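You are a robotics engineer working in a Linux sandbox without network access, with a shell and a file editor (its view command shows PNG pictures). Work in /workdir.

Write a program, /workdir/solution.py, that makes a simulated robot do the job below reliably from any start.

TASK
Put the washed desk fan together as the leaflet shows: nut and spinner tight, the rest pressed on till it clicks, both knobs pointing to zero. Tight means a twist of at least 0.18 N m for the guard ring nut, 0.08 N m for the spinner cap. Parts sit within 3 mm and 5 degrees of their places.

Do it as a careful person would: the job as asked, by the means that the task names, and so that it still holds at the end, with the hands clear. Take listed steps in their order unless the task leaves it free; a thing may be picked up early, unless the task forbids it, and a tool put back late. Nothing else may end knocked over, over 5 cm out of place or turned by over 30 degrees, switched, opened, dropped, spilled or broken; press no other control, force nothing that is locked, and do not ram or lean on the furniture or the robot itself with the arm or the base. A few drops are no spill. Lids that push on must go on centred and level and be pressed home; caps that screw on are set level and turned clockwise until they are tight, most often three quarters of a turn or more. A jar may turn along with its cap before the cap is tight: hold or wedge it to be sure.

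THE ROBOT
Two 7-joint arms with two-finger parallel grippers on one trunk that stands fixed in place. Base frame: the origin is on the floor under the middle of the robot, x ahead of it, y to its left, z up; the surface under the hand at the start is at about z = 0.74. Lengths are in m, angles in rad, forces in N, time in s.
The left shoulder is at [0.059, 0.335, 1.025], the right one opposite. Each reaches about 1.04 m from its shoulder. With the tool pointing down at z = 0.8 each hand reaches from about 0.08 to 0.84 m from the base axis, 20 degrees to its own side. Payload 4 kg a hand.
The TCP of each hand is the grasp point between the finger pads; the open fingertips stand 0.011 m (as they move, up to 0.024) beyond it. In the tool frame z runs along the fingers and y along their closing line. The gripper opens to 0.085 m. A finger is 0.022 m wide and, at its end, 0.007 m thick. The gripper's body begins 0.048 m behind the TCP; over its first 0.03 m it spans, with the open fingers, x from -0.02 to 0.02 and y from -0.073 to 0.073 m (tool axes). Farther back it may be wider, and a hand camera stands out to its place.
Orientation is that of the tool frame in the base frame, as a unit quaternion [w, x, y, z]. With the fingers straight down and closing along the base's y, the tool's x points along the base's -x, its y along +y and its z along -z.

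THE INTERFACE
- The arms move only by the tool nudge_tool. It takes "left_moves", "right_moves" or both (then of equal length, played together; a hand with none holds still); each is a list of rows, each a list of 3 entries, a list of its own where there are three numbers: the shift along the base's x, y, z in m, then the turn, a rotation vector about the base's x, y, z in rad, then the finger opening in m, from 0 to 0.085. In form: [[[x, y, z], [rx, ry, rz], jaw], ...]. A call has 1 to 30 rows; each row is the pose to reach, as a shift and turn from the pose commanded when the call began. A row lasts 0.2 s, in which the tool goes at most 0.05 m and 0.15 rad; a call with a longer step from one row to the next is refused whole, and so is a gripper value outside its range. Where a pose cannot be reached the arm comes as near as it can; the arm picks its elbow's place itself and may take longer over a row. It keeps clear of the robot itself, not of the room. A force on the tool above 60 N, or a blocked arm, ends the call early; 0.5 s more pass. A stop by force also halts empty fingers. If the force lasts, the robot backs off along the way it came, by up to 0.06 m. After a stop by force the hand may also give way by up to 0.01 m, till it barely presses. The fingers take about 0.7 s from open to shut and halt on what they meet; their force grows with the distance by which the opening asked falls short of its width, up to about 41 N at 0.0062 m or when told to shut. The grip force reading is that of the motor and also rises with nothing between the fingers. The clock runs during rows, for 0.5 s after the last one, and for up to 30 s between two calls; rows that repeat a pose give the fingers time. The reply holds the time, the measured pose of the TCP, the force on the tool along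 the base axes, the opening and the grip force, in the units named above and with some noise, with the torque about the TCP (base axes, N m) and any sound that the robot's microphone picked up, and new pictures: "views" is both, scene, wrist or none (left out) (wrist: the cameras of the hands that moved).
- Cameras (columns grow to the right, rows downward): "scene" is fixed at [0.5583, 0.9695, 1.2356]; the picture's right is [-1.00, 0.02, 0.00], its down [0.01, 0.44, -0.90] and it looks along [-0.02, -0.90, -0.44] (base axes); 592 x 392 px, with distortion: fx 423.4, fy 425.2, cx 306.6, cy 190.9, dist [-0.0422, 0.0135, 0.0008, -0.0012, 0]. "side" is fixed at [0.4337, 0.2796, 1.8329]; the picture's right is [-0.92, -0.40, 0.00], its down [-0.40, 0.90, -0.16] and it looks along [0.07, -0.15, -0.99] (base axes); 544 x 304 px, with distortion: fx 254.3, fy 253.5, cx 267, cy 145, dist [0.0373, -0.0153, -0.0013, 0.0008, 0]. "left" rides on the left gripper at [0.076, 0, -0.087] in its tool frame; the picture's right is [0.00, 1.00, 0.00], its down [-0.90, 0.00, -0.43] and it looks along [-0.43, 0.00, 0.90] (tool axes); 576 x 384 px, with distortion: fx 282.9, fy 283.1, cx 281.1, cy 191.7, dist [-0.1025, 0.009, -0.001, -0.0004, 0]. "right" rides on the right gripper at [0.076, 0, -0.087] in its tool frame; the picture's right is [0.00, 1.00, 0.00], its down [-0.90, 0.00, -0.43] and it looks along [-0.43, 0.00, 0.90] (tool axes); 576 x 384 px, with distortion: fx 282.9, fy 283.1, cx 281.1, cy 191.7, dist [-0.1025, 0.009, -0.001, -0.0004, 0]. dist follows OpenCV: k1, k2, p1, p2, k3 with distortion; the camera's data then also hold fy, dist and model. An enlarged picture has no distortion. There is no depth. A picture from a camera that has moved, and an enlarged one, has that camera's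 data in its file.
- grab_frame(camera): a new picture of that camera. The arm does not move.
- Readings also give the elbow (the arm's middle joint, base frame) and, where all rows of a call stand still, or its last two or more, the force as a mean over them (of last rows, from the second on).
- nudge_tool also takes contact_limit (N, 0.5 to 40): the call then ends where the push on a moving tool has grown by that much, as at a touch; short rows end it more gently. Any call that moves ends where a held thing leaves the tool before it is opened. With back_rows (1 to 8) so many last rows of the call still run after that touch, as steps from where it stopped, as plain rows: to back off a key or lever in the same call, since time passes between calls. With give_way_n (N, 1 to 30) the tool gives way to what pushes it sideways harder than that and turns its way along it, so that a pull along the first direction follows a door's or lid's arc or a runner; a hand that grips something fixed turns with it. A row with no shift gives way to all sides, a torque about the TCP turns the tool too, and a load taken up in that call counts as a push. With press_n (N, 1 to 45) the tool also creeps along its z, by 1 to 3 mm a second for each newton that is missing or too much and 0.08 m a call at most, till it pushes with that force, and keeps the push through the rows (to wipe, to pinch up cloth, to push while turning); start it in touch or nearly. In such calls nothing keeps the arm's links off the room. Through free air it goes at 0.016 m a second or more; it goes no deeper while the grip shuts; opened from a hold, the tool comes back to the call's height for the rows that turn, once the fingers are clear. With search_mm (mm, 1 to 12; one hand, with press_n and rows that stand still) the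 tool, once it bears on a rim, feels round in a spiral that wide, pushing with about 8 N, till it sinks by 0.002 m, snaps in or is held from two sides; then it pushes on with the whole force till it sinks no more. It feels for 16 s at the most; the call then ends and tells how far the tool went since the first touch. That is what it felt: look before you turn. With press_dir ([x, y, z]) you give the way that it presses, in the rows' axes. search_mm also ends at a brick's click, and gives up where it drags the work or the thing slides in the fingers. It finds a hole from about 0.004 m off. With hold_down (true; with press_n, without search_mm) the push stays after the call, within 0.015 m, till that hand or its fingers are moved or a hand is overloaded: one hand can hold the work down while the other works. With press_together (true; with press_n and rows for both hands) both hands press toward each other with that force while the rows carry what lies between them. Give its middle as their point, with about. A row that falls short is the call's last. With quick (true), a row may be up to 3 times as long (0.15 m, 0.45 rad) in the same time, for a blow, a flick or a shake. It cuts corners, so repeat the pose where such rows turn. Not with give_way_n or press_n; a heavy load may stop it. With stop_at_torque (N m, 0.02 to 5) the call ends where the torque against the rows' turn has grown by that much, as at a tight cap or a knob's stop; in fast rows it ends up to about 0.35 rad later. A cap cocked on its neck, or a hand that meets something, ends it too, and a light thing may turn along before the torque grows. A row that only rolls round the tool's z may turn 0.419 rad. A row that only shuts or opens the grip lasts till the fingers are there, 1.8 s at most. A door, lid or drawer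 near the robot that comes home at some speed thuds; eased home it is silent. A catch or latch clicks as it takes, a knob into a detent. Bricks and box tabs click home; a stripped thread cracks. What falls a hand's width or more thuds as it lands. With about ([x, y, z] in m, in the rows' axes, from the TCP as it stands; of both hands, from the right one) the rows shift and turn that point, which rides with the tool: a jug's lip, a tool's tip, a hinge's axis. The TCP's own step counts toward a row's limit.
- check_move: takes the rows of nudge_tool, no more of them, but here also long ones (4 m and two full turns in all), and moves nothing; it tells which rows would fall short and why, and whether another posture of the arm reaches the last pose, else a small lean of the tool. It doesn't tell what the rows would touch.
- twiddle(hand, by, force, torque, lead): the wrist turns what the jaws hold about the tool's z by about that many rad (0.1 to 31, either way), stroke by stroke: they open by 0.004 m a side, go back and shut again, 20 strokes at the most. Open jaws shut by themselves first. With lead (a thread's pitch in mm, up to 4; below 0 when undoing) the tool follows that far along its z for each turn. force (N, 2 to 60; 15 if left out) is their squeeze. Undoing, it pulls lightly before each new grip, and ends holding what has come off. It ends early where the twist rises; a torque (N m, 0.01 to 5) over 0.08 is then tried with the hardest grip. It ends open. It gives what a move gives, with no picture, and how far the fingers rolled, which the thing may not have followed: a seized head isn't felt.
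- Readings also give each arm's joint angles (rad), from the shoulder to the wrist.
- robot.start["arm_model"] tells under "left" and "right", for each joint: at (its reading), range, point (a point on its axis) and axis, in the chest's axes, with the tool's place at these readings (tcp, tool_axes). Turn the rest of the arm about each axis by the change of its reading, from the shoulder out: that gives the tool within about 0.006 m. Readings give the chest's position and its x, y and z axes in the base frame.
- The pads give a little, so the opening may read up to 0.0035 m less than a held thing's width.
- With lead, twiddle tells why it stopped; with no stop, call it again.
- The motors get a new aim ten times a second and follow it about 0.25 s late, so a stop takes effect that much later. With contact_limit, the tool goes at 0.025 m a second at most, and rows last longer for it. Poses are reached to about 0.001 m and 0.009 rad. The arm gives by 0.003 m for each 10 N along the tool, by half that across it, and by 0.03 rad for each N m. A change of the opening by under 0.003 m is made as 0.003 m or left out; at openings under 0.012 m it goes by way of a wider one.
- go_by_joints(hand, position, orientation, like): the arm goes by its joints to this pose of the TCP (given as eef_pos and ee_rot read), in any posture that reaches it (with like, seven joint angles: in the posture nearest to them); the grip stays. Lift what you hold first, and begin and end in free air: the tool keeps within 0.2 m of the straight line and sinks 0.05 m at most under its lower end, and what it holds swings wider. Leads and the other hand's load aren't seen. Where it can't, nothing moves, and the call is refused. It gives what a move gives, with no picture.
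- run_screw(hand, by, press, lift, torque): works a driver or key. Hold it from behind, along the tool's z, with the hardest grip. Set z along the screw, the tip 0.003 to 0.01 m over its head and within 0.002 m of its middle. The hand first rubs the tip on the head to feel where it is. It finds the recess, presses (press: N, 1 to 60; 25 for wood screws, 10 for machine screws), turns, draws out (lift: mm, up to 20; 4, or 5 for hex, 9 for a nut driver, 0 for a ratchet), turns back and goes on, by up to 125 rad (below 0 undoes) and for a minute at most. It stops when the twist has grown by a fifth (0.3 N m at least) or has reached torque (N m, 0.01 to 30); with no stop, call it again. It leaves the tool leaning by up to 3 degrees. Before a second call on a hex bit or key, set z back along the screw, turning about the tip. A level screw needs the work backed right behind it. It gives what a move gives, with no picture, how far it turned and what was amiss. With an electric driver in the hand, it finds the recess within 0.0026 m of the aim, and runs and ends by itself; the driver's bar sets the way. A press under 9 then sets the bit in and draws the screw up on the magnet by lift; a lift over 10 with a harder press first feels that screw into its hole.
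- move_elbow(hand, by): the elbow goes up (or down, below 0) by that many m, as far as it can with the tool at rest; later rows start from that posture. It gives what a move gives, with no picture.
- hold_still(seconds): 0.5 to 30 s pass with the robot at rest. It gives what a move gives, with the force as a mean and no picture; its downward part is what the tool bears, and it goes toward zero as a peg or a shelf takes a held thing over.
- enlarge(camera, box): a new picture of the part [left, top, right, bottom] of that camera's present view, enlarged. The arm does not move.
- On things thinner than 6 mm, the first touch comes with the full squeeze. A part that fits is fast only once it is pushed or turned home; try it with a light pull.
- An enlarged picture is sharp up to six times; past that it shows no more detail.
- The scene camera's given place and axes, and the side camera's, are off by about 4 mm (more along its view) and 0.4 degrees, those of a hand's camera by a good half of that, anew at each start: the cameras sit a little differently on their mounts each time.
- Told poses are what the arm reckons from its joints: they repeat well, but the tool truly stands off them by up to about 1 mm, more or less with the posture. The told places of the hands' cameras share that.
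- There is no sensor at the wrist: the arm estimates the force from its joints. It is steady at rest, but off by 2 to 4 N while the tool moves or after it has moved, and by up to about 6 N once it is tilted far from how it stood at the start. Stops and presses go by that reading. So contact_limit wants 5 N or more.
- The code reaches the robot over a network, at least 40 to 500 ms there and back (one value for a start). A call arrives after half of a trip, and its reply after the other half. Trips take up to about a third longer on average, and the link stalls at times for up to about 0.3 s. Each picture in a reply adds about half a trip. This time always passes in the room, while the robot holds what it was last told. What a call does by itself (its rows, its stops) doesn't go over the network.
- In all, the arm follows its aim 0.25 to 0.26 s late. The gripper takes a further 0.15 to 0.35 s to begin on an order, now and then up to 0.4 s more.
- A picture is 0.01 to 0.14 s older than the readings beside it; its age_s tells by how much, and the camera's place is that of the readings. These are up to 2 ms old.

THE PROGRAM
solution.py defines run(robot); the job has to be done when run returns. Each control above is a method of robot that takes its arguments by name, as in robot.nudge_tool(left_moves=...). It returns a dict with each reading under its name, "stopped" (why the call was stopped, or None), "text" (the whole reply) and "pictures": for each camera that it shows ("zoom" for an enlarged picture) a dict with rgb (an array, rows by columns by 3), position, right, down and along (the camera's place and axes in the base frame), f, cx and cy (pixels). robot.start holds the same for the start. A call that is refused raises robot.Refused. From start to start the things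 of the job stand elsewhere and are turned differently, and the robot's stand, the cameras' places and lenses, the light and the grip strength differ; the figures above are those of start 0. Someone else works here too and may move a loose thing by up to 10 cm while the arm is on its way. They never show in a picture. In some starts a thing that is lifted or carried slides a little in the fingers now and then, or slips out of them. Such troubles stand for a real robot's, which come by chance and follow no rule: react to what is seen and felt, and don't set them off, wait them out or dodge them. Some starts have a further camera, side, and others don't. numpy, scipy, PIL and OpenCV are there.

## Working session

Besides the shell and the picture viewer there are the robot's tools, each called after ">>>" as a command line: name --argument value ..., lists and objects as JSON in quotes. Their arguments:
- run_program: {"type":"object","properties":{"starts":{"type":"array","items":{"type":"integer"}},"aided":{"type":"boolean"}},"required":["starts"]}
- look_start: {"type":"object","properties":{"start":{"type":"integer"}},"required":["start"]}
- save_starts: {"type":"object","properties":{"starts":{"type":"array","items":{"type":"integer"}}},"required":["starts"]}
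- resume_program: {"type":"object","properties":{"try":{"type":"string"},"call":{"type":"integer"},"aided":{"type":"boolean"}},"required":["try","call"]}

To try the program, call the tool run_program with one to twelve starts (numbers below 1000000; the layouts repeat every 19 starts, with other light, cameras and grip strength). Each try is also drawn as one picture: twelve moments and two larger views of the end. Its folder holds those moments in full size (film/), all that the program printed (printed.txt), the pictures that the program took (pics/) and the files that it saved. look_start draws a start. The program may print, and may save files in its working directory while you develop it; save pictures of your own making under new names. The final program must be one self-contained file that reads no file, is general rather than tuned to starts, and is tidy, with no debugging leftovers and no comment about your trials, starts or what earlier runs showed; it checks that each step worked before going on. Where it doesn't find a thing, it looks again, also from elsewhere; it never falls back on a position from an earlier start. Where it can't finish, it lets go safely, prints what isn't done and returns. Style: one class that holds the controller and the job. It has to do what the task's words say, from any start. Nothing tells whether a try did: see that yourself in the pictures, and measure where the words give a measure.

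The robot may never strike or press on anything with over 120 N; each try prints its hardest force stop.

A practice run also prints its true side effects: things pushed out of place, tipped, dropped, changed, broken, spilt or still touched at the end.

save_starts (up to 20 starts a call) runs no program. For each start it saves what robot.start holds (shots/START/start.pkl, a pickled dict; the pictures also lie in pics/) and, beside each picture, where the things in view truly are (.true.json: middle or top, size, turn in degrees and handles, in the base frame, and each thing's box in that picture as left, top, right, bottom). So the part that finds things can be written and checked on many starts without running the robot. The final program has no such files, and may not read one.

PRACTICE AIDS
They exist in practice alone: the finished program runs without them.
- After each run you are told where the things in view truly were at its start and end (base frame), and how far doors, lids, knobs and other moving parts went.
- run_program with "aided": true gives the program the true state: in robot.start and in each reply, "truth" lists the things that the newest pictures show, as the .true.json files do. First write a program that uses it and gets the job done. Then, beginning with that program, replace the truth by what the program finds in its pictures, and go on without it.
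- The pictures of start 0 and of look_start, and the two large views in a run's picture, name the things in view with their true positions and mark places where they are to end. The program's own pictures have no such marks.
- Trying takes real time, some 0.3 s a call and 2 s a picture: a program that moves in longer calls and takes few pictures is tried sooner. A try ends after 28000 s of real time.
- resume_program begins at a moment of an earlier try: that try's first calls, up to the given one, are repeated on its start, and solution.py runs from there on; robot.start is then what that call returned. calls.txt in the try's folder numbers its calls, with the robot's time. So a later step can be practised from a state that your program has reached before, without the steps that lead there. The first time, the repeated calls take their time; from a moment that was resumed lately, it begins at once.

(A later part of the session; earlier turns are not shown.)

```bash
cd /workdir && cat dev/fit.py dev/det.py dev/ld.py
```

```text
import numpy as np, cv2
from scipy.spatial.transform import Rotation as Rot
from scipy.optimize import least_squares
def spin(v): return Rot.from_rotvec(v).as_matrix()
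def project(pic,P):
    d=np.asarray(P,float)-pic['position']; z=np.maximum(d@pic['along'],1e-3); u=d@pic['right']/z; v=d@pic['down']/z
    if 'dist' in pic:
        k1,k2,p1,p2,k3=pic['dist']; r2=u*u+v*v; k=1+r2*(k1+r2*(k2+r2*k3))
        u,v=u*k+2*p1*u*v+p2*(r2+2*u*u),v*k+p1*(r2+2*v*v)+2*p2*u*v
    return np.stack([pic['cx']+pic['f']*u,pic['cy']+pic.get('fy',pic['f'])*v],-1)
def tones(rgb):
    r,g,b=np.moveaxis(np.log(rgb.astype(np.float32)+8),-1,0)
    return np.dstack([b-r,g-(r+b)/2,(r+g+b)/3])
def sample(img,uv,border=0):
    uv=uv.astype(np.float32); return cv2.remap(img,uv[...,0],uv[...,1],cv2.INTER_LINEAR,borderValue=(border,)*4)
def corrected(pic,m):
    R=np.column_stack([pic['right'],pic['down'],pic['along']]); N=R@spin(m[3:])
    return dict(pic,position=np.array(pic['position'])+R@m[:3],right=N[:,0],down=N[:,1],along=N[:,2])
W=np.float32([2.5,3.5,.8])
def outline(pic,rings,c,n=72):
    a=np.arange(n)*2*np.pi/n; rad=np.c_[np.cos(a),np.sin(a),0*a]; P=[];N=[];K=[]
    for k,(r,dz,side) in enumerate(rings):
        p=rad*r+[0,0,dz]; face=((pic['position']-c-p)*rad).sum(1)
        keep=np.ones(n,bool) if side==0 else face*side>0
        P.append(p[keep]); N.append(rad[keep]); K.append(np.full(keep.sum(),k))
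    return np.vstack(P),np.vstack(N),np.concatenate(K)
def normals(pic,P,N):
    uv=project(pic,P); t=project(pic,P+1e-4*np.cross([0,0,1],N))-uv
    n=np.c_[t[:,1],-t[:,0]]; n/=np.linalg.norm(n,axis=1)[:,None]
    return uv,n*np.sign(((project(pic,P+1e-4*N)-uv)*n).sum(1))[:,None]
def slopes(pic,sigma):
    t=cv2.GaussianBlur(tones(pic['rgb'])*W,(0,0),sigma); k=sigma*2.5/2
    return cv2.Sobel(t,-1,1,0,ksize=1)*k,cv2.Sobel(t,-1,0,1,ksize=1)*k
def strength(G,uv,n):
    gx,gy=sample(G[0],uv),sample(G[1],uv); nx,ny=n[:,0,None,None],n[:,1,None,None]
    return np.maximum(np.linalg.norm(gx*nx+gy*ny,axis=-1)-np.linalg.norm(gx*ny-gy*nx,axis=-1),0)
def fit(pic,rings,c,span=.008,free=2,dbg=None):
    c=np.array(c,float); scale=pic['f']/((c-pic['position'])@pic['along'])
    P,N,K=outline(pic,rings,c)
    step=max(.0004,1/scale,span/30); g=np.arange(-span,span+step/2,step); off=np.stack(np.meshgrid(g,g,[0]),-1).reshape(-1,3)
    uv,n=normals(pic,c+P,N); s=strength(slopes(pic,max(1,.6*step*scale)),project(pic,(c+P)[:,None]+off),n)
    c=c+off[np.argmax((s/(s+.2)).mean(0))]
    G=slopes(pic,1.5); x=np.r_[c,0,0]; x0=x.copy()
    for band in (.0012,.0007,.0004,.0003):
        P,N,K=outline(pic,rings,x[:3],120); place=lambda x:x[:3]+P@spin([x[3],x[4],0]).T
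        uv,n=normals(pic,place(x),N); w=max(band*scale,1.5); t=np.linspace(-1.5*w,1.5*w,61)
        s=strength(G,uv[:,None]+t[None,:,None]*n[:,None],n)
        k=np.clip(np.argmax(s*np.exp(-.5*(t/w)**2),1),1,59); i=np.arange(len(k))
        for _ in range(6): k=np.clip(k+(s[i,k+1]>s[i,k])-1*(s[i,k-1]>s[i,k]),1,59)
        e=uv+t[k,None]*n; pk=s[i,k]; wt=np.sqrt(pk/(pk+.15))*(pk>.05)*(abs(t[k])<1.4*w)
        def res(v):
            y=np.r_[v,x[free:]]; return np.r_[wt*((project(pic,place(y))-e)*n).sum(1)/scale*1e3,(y-x0)*[1,1,3,.5,.5]]
        x[:free]=least_squares(res,x[:free],loss='cauchy',f_scale=band*400,x_scale=np.array([1e-3]*3+[.05]*2)[:free]).x
    miss=((project(pic,place(x))-e)*n).sum(1)/scale; good=(wt>0)&(abs(miss)<max(.0003,.8/scale))
    if dbg is not None: dbg.update(uv=project(pic,place(x)),e=e,good=good,miss=miss,K=K,P=P,n=n,wt=wt)
    return x,good.mean()
def draw(pic,d):
    im=pic['rgb'].copy()
    for p,g in zip(d['uv'],d['good']): cv2.circle(im,(int(round(p[0])),int(round(p[1]))),1,(0,255,0) if g else (255,0,0),-1)
    return im
from fit import *
CELL=.002
GX,GY=np.meshgrid(np.arange(.2,.9,CELL),np.arange(-.66,.72,CELL),indexing='ij')
def ramp(v,a,b): return np.clip((v-a)/(b-a),0,1)
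class Plan:
    def __init__(s,pic):
        s.pic=pic; s.maps={}; t=cv2.GaussianBlur(tones(pic['rgb']),(0,0),.7); s.t=t
        m,ok=s.at(.745); v=m[(ok>0)&(GX>.35)&(GX<.8)]
        s.t=t-np.median(v[v[:,2]>np.percentile(v[:,2],35)],0); s.maps={}
    def at(s,z):
        if z not in s.maps:
            pic=s.pic; P=np.dstack([GX,GY,GX*0+z]); uv=project(pic,P); u,v=uv[...,0],uv[...,1]; d=P-pic['position']
            ok=(u>1)&(u<574)&(v>1)&((v<226)|((v<340)&(abs(u-283)<80)))&(d@pic['along']>.55*np.linalg.norm(d,axis=-1))
            s.maps[z]=sample(s.t,uv),ok.astype(np.float32)
        return s.maps[z]
    def kernel(s,r0,r1):
        n=int(r1/CELL)+1; g=np.arange(-n,n+1)*CELL; x,y=np.meshgrid(g,g,indexing='ij'); r=np.hypot(x,y)
        k=ramp(r,r0-CELL/2,r0+CELL/2)*ramp(r,r1+CELL/2,r1-CELL/2); return np.float32(k/k.sum()),np.float32(2*np.arctan2(y,x))
    def mean(s,f,z,r0,r1,unseen=0.):
        m,ok=s.at(z); k,_=s.kernel(r0,r1); seen=cv2.filter2D(ok,-1,k)
        return np.where(seen>.55,cv2.filter2D(np.float32(f(*np.moveaxis(m,-1,0)))*ok,-1,k)/np.maximum(seen,.1),unseen)
    def grain(s,z):
        m,ok=s.at(z); m=m*W; gx,gy=np.gradient(m,axis=(0,1))[:2]; a,b=(gx*gx-gy*gy).sum(-1),(2*gx*gy).sum(-1)
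        ok=cv2.erode(ok,np.ones((3,3))); w=ok/((gx*gx+gy*gy).sum(-1)+.03**2)
        return a*w,b*w,ok
    def round(s,z,r):
        a,b,ok=s.grain(z); k,t=s.kernel(r-CELL*.75,r+CELL*.75)
        return (cv2.filter2D(a,-1,k*np.cos(t))+cv2.filter2D(b,-1,k*np.sin(t)))/np.maximum(cv2.filter2D(ok,-1,k),.6)
blue=lambda b,g,l: ramp(b,.3,.5)*ramp(g,.2,.12)
green=lambda b,g,l: ramp(g,.08,.16)*ramp(b,0,.12)
orange=lambda b,g,l: ramp(b,-.22,-.4)*ramp(g+.25*b,.03,-.03)
yellow=lambda b,g,l: ramp(b,-.2,-.35)*ramp(g+.25*b,0,.05)
plain=lambda b,g,l: ramp(b,.3,.18)*ramp(b,-.45,-.3)*ramp(abs(g),.12,.07)*ramp(l,-1.5,-1.1)
cool=lambda b,g,l: b
light=lambda b,g,l: l
vivid=lambda b,g,l: np.maximum(np.maximum(ramp(b,.4,.55),ramp(b,-.3,-.45)),ramp(g,.08,.16))
def score(p,name):
    m=p.mean; o=lambda z,r: ramp(p.round(z,r),0,.9)
    if name in('speed knob','timer knob'):
        f=blue if name=='speed knob' else orange
        return m(f,.755,0,.011)*ramp(m(f,.755,.021,.028,1),.2,.05)*ramp(m(green,.755,.019,.026),.7,.3)*o(.755,.014)
    if name in('speed disc','timer disc'):
        f=blue if name=='speed disc' else orange
        return m(f,.77,.005,.014)*m(green,.77,.019,.026)*o(.77,.016)
    if name=='hub cover': return m(yellow,.757,0,.021)*(1-m(yellow,.757,.031,.038))*o(.757,.024)
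    if name=='fan rotor': return ramp(m(blue,.76,.02,.055),.3,.6)*(1-m(blue,.755,.072,.085))*(o(.772,.019)+o(.772,.003)+o(.758,.064))/2.2
    if name=='front fan guard': return m(green,.799,0,.022)*ramp(m(green,.785,.034,.06),.6,.25)*(o(.799,.024)+o(.752,.084))/1.8
    if name=='guard ring nut':
        return ramp(m(cool,.758,.015,.021)-m(cool,.745,.03,.036,9),0,.08)*ramp(m(light,.745,.03,.036)-m(light,.751,.013,.023),-.2,.05)*np.sqrt(o(.758,.023)*o(.758,.014))*ramp(m(vivid,.752,0,.024),.3,.1)
    if name=='spinner cap':
        return ramp(m(cool,.758,0,.01)-m(cool,.745,.02,.026,9),.02,.1)*ramp(m(light,.758,0,.01)-m(light,.745,.02,.026),-.2,.05)*o(.755,.014)*ramp(m(vivid,.752,0,.024),.25,.05)*m(plain,.745,.02,.026)
    if name=='rear fan guard':
        return np.sqrt(o(.78,.079)*(o(.747,.031)+o(.747,.014))/2)*ramp(m(light,.747,.017,.028)-m(light,.755,.04,.07),-.1,.1)*ramp(m(vivid,.76,0,.08),.2,.05)
def trays(plans):
    G=[p.grain(.75) for p in plans]; seen=np.maximum(sum(g[2] for g in G),1); a,b=(sum(g[k] for g in G)/seen for k in(0,1))
    best=np.zeros(GX.shape,np.float32); turn=best.copy(); h,w=GX.shape
    for t in np.radians(np.arange(-45,46.)):
        M=cv2.getRotationMatrix2D((w/2,h/2),-np.degrees(t),1); r=cv2.warpAffine(a*np.cos(2*t)+b*np.sin(2*t),M,(w,h)) if 0 else cv2.warpAffine(np.float32(a*np.cos(2*t)+b*np.sin(2*t)),M,(w,h))
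        ends,sides=cv2.blur(r,(115,3)),cv2.blur(-r,(3,145))
        e=np.sqrt(np.sqrt(np.prod([np.maximum(v,.02) for v in(np.roll(ends,79,0),np.roll(ends,-79,0),np.roll(sides,64,1),np.roll(sides,-64,1))],0)))
        e=cv2.warpAffine(e,M,(w,h),flags=cv2.INTER_LINEAR|cv2.WARP_INVERSE_MAP); turn[e>best]=t; best=np.maximum(best,e)
    out=[]
    for _ in range(3):
        k=np.unravel_index(best.argmax(),best.shape); out.append((GX[k],GY[k],turn[k],best[k])); best[np.hypot(GX-GX[k],GY-GY[k])<.25]=0
    return out
import pickle,glob,numpy as np,cv2,sys
from PIL import Image
np.set_printoptions(precision=4,suppress=True,linewidth=220)
def load(pat='runs/012_*'):
    return {f.split('/')[-2]:pickle.load(open(f,'rb')) for f in sorted(glob.glob('/workdir/'+pat+'/data.pkl'))}
def sheet(ims,out,cols,scale=1.,labels=None):
    ims=[cv2.resize(np.ascontiguousarray(i if i.ndim==3 else np.dstack([i]*3)).astype(np.uint8),None,fx=scale,fy=scale,interpolation=cv2.INTER_AREA) for i in ims]
    h=max(i.shape[0] for i in ims); w=max(i.shape[1] for i in ims); R=(len(ims)+cols-1)//cols
    M=np.zeros((R*h,cols*w,3),np.uint8)
    for k,i in enumerate(ims):
        y,x=k//cols*h,k%cols*w; M[y:y+i.shape[0],x:x+i.shape[1]]=i
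        if labels: cv2.putText(M,str(labels[k]),(x+2,y+12),0,.42,(255,0,255),1)
    Image.fromarray(M).save(out)
```

```bash
cd /workdir && cat base.py; cat dev/t4.py; cat dev/t3.py; ls runs/009_start8 runs/009_start8/film; cat shots/8/*scene*.true.json 2>/dev/null | head -c 3000; ls shots/8
```

```text
import numpy as np, time
from scipy.spatial.transform import Rotation as Rot
from PIL import Image
np.set_printoptions(precision=4,suppress=True,linewidth=200)
def q2R(q): return Rot.from_quat([q[1],q[2],q[3],q[0]]).as_matrix()
def R2q(R):
    q=Rot.from_matrix(R).as_quat(); return [float(q[3]),float(q[0]),float(q[1]),float(q[2])]
DOWN=np.diag([-1.,1,-1])
def Rz(a): return Rot.from_rotvec([0,0,a]).as_matrix()
def Ry(a): return Rot.from_rotvec([0,a,0]).as_matrix()
def Rx(a): return Rot.from_rotvec([a,0,0]).as_matrix()
def ori(yaw,tilt=0): return Rz(yaw)@Ry(-tilt)@DOWN
class X:
    def __init__(s,robot):
        s.r=robot; s.T={}
        if 'left_eef_pos' not in robot.start or 'scene' not in robot.start.get('pictures',{}):
            st=robot.hold_still(seconds=.5); g=robot.grab_frame(camera='scene'); st['pictures']=g['pictures']; st['truth']=g.get('truth'); robot.start=st
        s.last=robot.start; s.note(robot.start)
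        s.jaw={h:min(.085,robot.start[h+'_finger_gap']) for h in('left','right')}
        s.yaw={}
        for h in ('left','right'):
            R=s.R(h); a=np.arctan2(-R[1,0],-R[0,0]); s.yaw[h]=a
            q7=robot.start[h+'_joint angles'][6]; want=(np.pi-q7-.3) if h=='left' else (q7-np.pi+.3)
            s.yaw[h]=a+2*np.pi*np.round((want-a)/2/np.pi)
    def note(s,r):
        if 'left_eef_pos' in r: s.last=r
        for l in r['text'].split('\n'):
            if 'heard' in l: print('   ***',l)
        tr=r.get('truth')
        if tr:
            for t in (tr['things'] if isinstance(tr,dict) else tr): s.T[t['name']]=t
        return r
    def p(s,h): return np.array(s.last[h+'_eef_pos'])
    def R(s,h): return q2R(s.last[h+'_ee_rot'])
    def brief(s,h,tag=''):
        r=s.last
        ex=[l for l in r['text'].split('\n') if not l.startswith(('left_','right_','chest','time_s','left joints','right joints','truth'))]
        print(tag,'t',r['time_s'],'p',s.p(h),'F',r[h+'_force'],'T',r[h+'_wrist_torque'],'gap',r[h+'_finger_gap'],'g',r[h+'_grasp_force'],'q7',r[h+'_joint angles'][6],'stop',r['stopped'],[e[:300] for e in ex])
    def move(s,h,p=None,yaw=None,tilt=0,jaw=None,step=.045,**kw):
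        p0=s.p(h); R0=s.R(h); p=p0 if p is None else np.array(p,float)
        y0=s.yaw[h]; yaw=y0 if yaw is None else yaw
        if jaw is not None: s.jaw[h]=jaw
        rv=Rot.from_matrix(Rz(-yaw)@ori(yaw,tilt)@(Rz(-y0)@R0).T).as_rotvec()
        d=p-p0
        n=int(max(1,np.ceil(np.linalg.norm(d)/step),np.ceil((np.linalg.norm(rv)+abs(yaw-y0))/.14)))
        P=[p0+d*k/n for k in range(n+1)]
        Rs=[Rz(y0+(yaw-y0)*k/n)@Rot.from_rotvec(rv*k/n).as_matrix()@Rz(-y0)@R0 for k in range(n+1)]
        for a in range(0,n,20):
            rows=[[list(P[k]-P[a]),list(Rot.from_matrix(Rs[k]@Rs[a].T).as_rotvec()),s.jaw[h]] for k in range(a+1,min(n,a+20)+1)]
            s.note(s.r.nudge_tool(**{h+'_moves':rows},**kw))
            if s.last['stopped']: s.brief(h,'STOP'); break
        s.yaw[h]=yaw
        e=np.linalg.norm(s.p(h)-p)
        if e>.012 and not s.last['stopped']: s.brief(h,'SHORT %.4f'%e)
        return s.last
    def rows(s,h,rows,**kw):
        s.jaw[h]=rows[-1][2]
        return s.note(s.r.nudge_tool(**{h+'_moves':rows},**kw))
    def grip(s,h,jaw): return s.rows(h,[[[0,0,0],[0,0,0],jaw]])
    def still(s,h,n,**kw): return s.rows(h,[[[0,0,0],[0,0,0],s.jaw[h]]]*n,**kw)
    def zoom(s,cam,box,name=None):
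        r=s.note(s.r.enlarge(camera=cam,box=box)); pic=r['pictures']['zoom']
        if name: Image.fromarray(pic['rgb']).save(name+'.png'); print(name,{k:v for k,v in pic.items() if k!='rgb'})
        return pic
    def grab(s,cam,name=None):
        r=s.note(s.r.grab_frame(camera=cam)); pic=r['pictures'][cam]
        if name: Image.fromarray(pic['rgb']).save(name+'.png')
        return pic
    def campose(s,target,dist,R):
        along=R@np.array([-.4305,0,.9026]); c=np.array(target)-along*dist
        return c-R@np.array([.076,0,-.087])
    def cam(s,h):
        if h in('scene','side'): return s.r0['pictures'][h]
        R=s.R(h); return dict(position=s.p(h)+R@[.076,0,-.087],right=R@[0,1,0],down=R@[-.9026,0,-.4305],along=R@[-.4305,0,.9026],f=282.9,cx=281.1,cy=191.7,dist=[-.1025,.009,-.001,-.0004,0])
    def proj(s,pic,P):
        d=np.array(P)-pic['position']; z=d@pic['along']; u=d@pic['right']/z; v=d@pic['down']/z
        if 'dist' in pic:
            k1,k2,p1,p2,k3=pic['dist']; r2=u*u+v*v; k=1+k1*r2+k2*r2*r2
            u,v=u*k+2*p1*u*v+p2*(r2+2*u*u),v*k+p1*(r2+2*v*v)+2*p2*u*v
        return np.array([pic['cx']+pic['f']*u,pic['cy']+pic.get('fy',pic['f'])*v]),z
    def zoomat(s,cam,P,size,name=None,pic=None):
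        pic=pic or s.cam(cam)
        uv,z=s.proj(pic,P); hh=min(190,max(32,size/z*pic['f']/2)); w=hh*1.5
        u=np.clip(uv[0],w+1,575-w); v=np.clip(uv[1],hh+1,383-hh)
        return s.zoom(cam,[int(u-w),int(v-hh),int(u+w),int(v+hh)],name)
def tipout(gap): return np.interp(gap,[0,.03,.05,.07,.085],[.024,.0225,.020,.0157,.011])
def tipout(gap):
    a=np.arcsin(np.sin(np.radians(-5.4))+gap/2/.05715); return .011+.05715*(np.cos(a)-np.cos(np.radians(40.6)))
SH={'left':np.array([.06,.33]),'right':np.array([.06,-.33])}
def wrapyaw(h,xy,yaw):
    d=np.array(xy[:2])-SH[h]; hd=np.arctan2(d[1],d[0])
    mid=hd+np.pi-.2 if h=='left' else hd-np.pi+.2
    return yaw+2*np.pi*np.round((mid-yaw)/2/np.pi)
class Y(X):
    def truth(s,n):
        t=s.T[n]; return np.array(t['centre']),np.radians(t['yaw']),t
    def refresh(s,*names):
        s.grab('side'); s.grab('scene')
        for n in names: print('   TRUE',n,{k:v for k,v in s.T[n].items() if k not in('name','size','box')})
    def local(s,v):
        c,a,_=s.truth('desk fan base'); return c[:2]+Rz(a)[:2,:2]@v
    def fine(s,h,p,yaw):
        s.move(h,p,yaw)
        if np.linalg.norm(s.p(h)-p)>.0003: s.move(h,p,yaw)
    def pick(s,h,xy,ztip,yaw,w,op):
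        z=ztip+tipout(w)
        s.move(h,[*s.p(h)[:2],1.0],s.yaw[h]); s.move(h,[*xy,.98],yaw,jaw=op); s.fine(h,[*xy,z+.03],yaw)
        s.move(h,[*xy,z],yaw,contact_limit=8); s.grip(h,0); s.brief(h,'gripped')
        s.move(h,[*xy,z+.03],yaw,step=.02); s.move(h,[*xy,1.0],yaw); s.brief(h,'lifted')
        return z
    def probe(s,h,n,dz,fmax):
        for k in range(n):
            r=s.rows(h,[[[0,0,-dz],[0,0,0],s.jaw[h]]]*4); s.brief(h,' probe')
            if r[h+'_force'][2]>fmax: break
    def release(s,h,op):
        s.grip(h,op); s.brief(h,'released'); s.move(h,[*s.p(h)[:2],1.0],s.yaw[h])
import sys,time; sys.path[:0]=['dev','.']
from ld import *; from det import *
D=load(); np.set_printoptions(precision=2)
N=['speed knob','timer knob','hub cover','guard ring nut','rear fan guard','fan rotor','spinner cap','front fan guard','speed disc','timer disc']
S={n:[[],[],[]] for n in N}
for k,(rec,T) in D.items():
  b=T['desk fan base']; y=np.radians(b['yaw']); Rm=np.array([[np.cos(y),-np.sin(y)],[np.sin(y),np.cos(y)]])
  T['speed disc']={'centre':np.array(b['centre'][:2])+Rm@[-.04,-.065]}; T['timer disc']={'centre':np.array(b['centre'][:2])+Rm@[.04,-.065]}
  plans=[]; sv={n:[0,0] for n in N}; t=time.time()
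  for j,(tag,h,pic,p,R) in enumerate(rec):
    if not tag.startswith(('survey','wide')): continue
    pl=Plan(corrected(pic,np.zeros(6)))
    if tag=='survey': plans.append(pl)
    for n in N:
        if tag!='survey' and n not in tag: continue
        s=score(pl,n); c=T[n]['centre']; near=np.hypot(GX-c[0],GY-c[1])<.035
        a=(s*near); i=np.unravel_index(a.argmax(),a.shape); f=s*~near; i2=np.unravel_index(f.argmax(),a.shape)
        if tag=='survey': sv[n]=[max(sv[n][0],a.max()),max(sv[n][1],f.max())]
        else: S[n][2].append(a.max())
        if a.max()>.3 and np.hypot(GX[i]-c[0],GY[i]-c[1])>.012: print('off',k,j,n,a.max(),GX[i]-c[0],GY[i]-c[1])
        if f.max()>.42: print('false',k,j,tag,n,'%.2f at %.2f %.2f'%(f.max(),GX[i2],GY[i2]))
  for n in N: S[n][0].append(sv[n][0]); S[n][1].append(sv[n][1])
  if 0: t1=time.time(); tr=trays(plans); print(k,'t %.1f %.1f'%(t1-t,time.time()-t1),[(round(a,3),round(b,3),round(np.degrees(c)),round(float(d),2)) for a,b,c,d in np.array(tr).tolist()],[(T[q]['centre'][:2],T[q]['yaw']+90) for q in T if 'tray' in q])
for n in N: print('%-16s'%n,'survey',np.array(S[n][0]),'false',np.array(S[n][1]),'wide',np.array(S[n][2]))
import sys,time; sys.path[:0]=['dev','.']
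from ld import *; from fit import *
from scipy.sparse import lil_matrix
D=load()
M={'knob':[(.0137,-.001,-1),(.0137,-.017,1)],'hub cover':[(.024,-.0015,-1),(.024,-.010,1)],
'guard ring nut':[(.0228,0,0),(.0137,0,0)],'spinner cap':[(.0133,-.002,-1),(.0133,-.016,1)],'fan rotor':[(.018,0,0),(.0031,0,0)],
'front fan guard':[(.024,0,0),(.018,0,0)],'rear fan guard':[(.0143,-.033,0),(.031,-.033,0),(.08,0,0)]}
idx={}; x0=[]; sig=[]
def par(key,v,s):
    if key not in idx: idx[key]=np.arange(len(x0),len(x0)+len(v)); x0.extend(v); sig.extend(s)
    return idx[key]
obs=[]
for k,(rec,T) in list(D.items()):
  for j,(tag,h,pic,p,R) in enumerate(rec):
    if not tag.startswith(('low','high','calib')): continue
    n=tag.split(' ',1)[1]; m='knob' if 'knob' in n else n; c=np.array([*T[n]['centre'][:2],T[n]['foot_top_z'][1]]); d={}
    pic=corrected(pic,np.zeros(6)); x,q=fit(pic,M[m],c,free=3,dbg=d); g=np.where((d['wt']>0)&(abs(d['miss'])<.0008))[0][::3]
    rad=d['P'][g]*[1,1,0]; rad/=np.linalg.norm(rad,axis=1)[:,None]
    I=[par((k,h),[0]*6,[.003]*3+[.004]*3),par((k,n),list(c),[.0003,.0003,.0002]),par(('r',m),[r[0] for r in M[m]],[.002]*len(M[m])),par(('z',m),[r[1] for r in M[m]],[.0001 if r[1]==0 else .002 for r in M[m]]),par((k,j),[0,0,0],[.0003]*3)]
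    obs.append((pic,I,rad,d['K'][g],d['e'][g],d['n'][g],pic['f']/((c-pic['position'])@pic['along'])))
x0=np.array(x0,float); sig=np.array(sig)
def res(y):
    x=x0+y*sig; out=[y]
    for pic,I,rad,K,e,n,sc in obs:
        P=x[I[1]]+x[I[4]]+rad*x[I[2]][K,None]+np.outer(x[I[3]][K],[0,0,1])
        r=((project(corrected(pic,x[I[0]]),P)-e)*n).sum(1)/sc/.0002; out.append(r/np.sqrt(1+abs(r)))
    return np.concatenate(out)
S=lil_matrix((len(res(0*x0)),len(x0))); S.setdiag(1); r=len(x0)
for pic,I,rad,*_ in obs: S[r:r+len(rad),np.concatenate(I)]=1; r+=len(rad)
y=least_squares(res,0*x0,jac_sparsity=S,max_nfev=25).x; x=x0+y*sig
np.set_printoptions(precision=2)
for k,i in idx.items():
    if k[0] in('r','z') or k[1] in('left','right'): print(k,x[i]*1e3)
print('view rms',np.std([x[i] for k,i in idx.items() if isinstance(k[1],int)],0)*1e3)
pickle.dump({k:x[i] for k,i in idx.items()},open('dev/bundle.pkl','wb'))
runs/009_start8:
calls.txt
end_side.png
film
film.png
front_held.png
front_hover.png
front_side.png
front_side2.png
hub_hover.png
hub_side.png
pics
printed.txt
solution.py
spin_held.png
spin_hover.png
spin_side.png

runs/009_start8/film:
00_149s.png
01_226s.png
02_268s.png
03_345s.png
04_417s.png
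05_426s.png
06_478s.png
07_533s.png
08_566s.png
09_618s.png
10_638s.png
11_683s.png
pics
start.pkl
```

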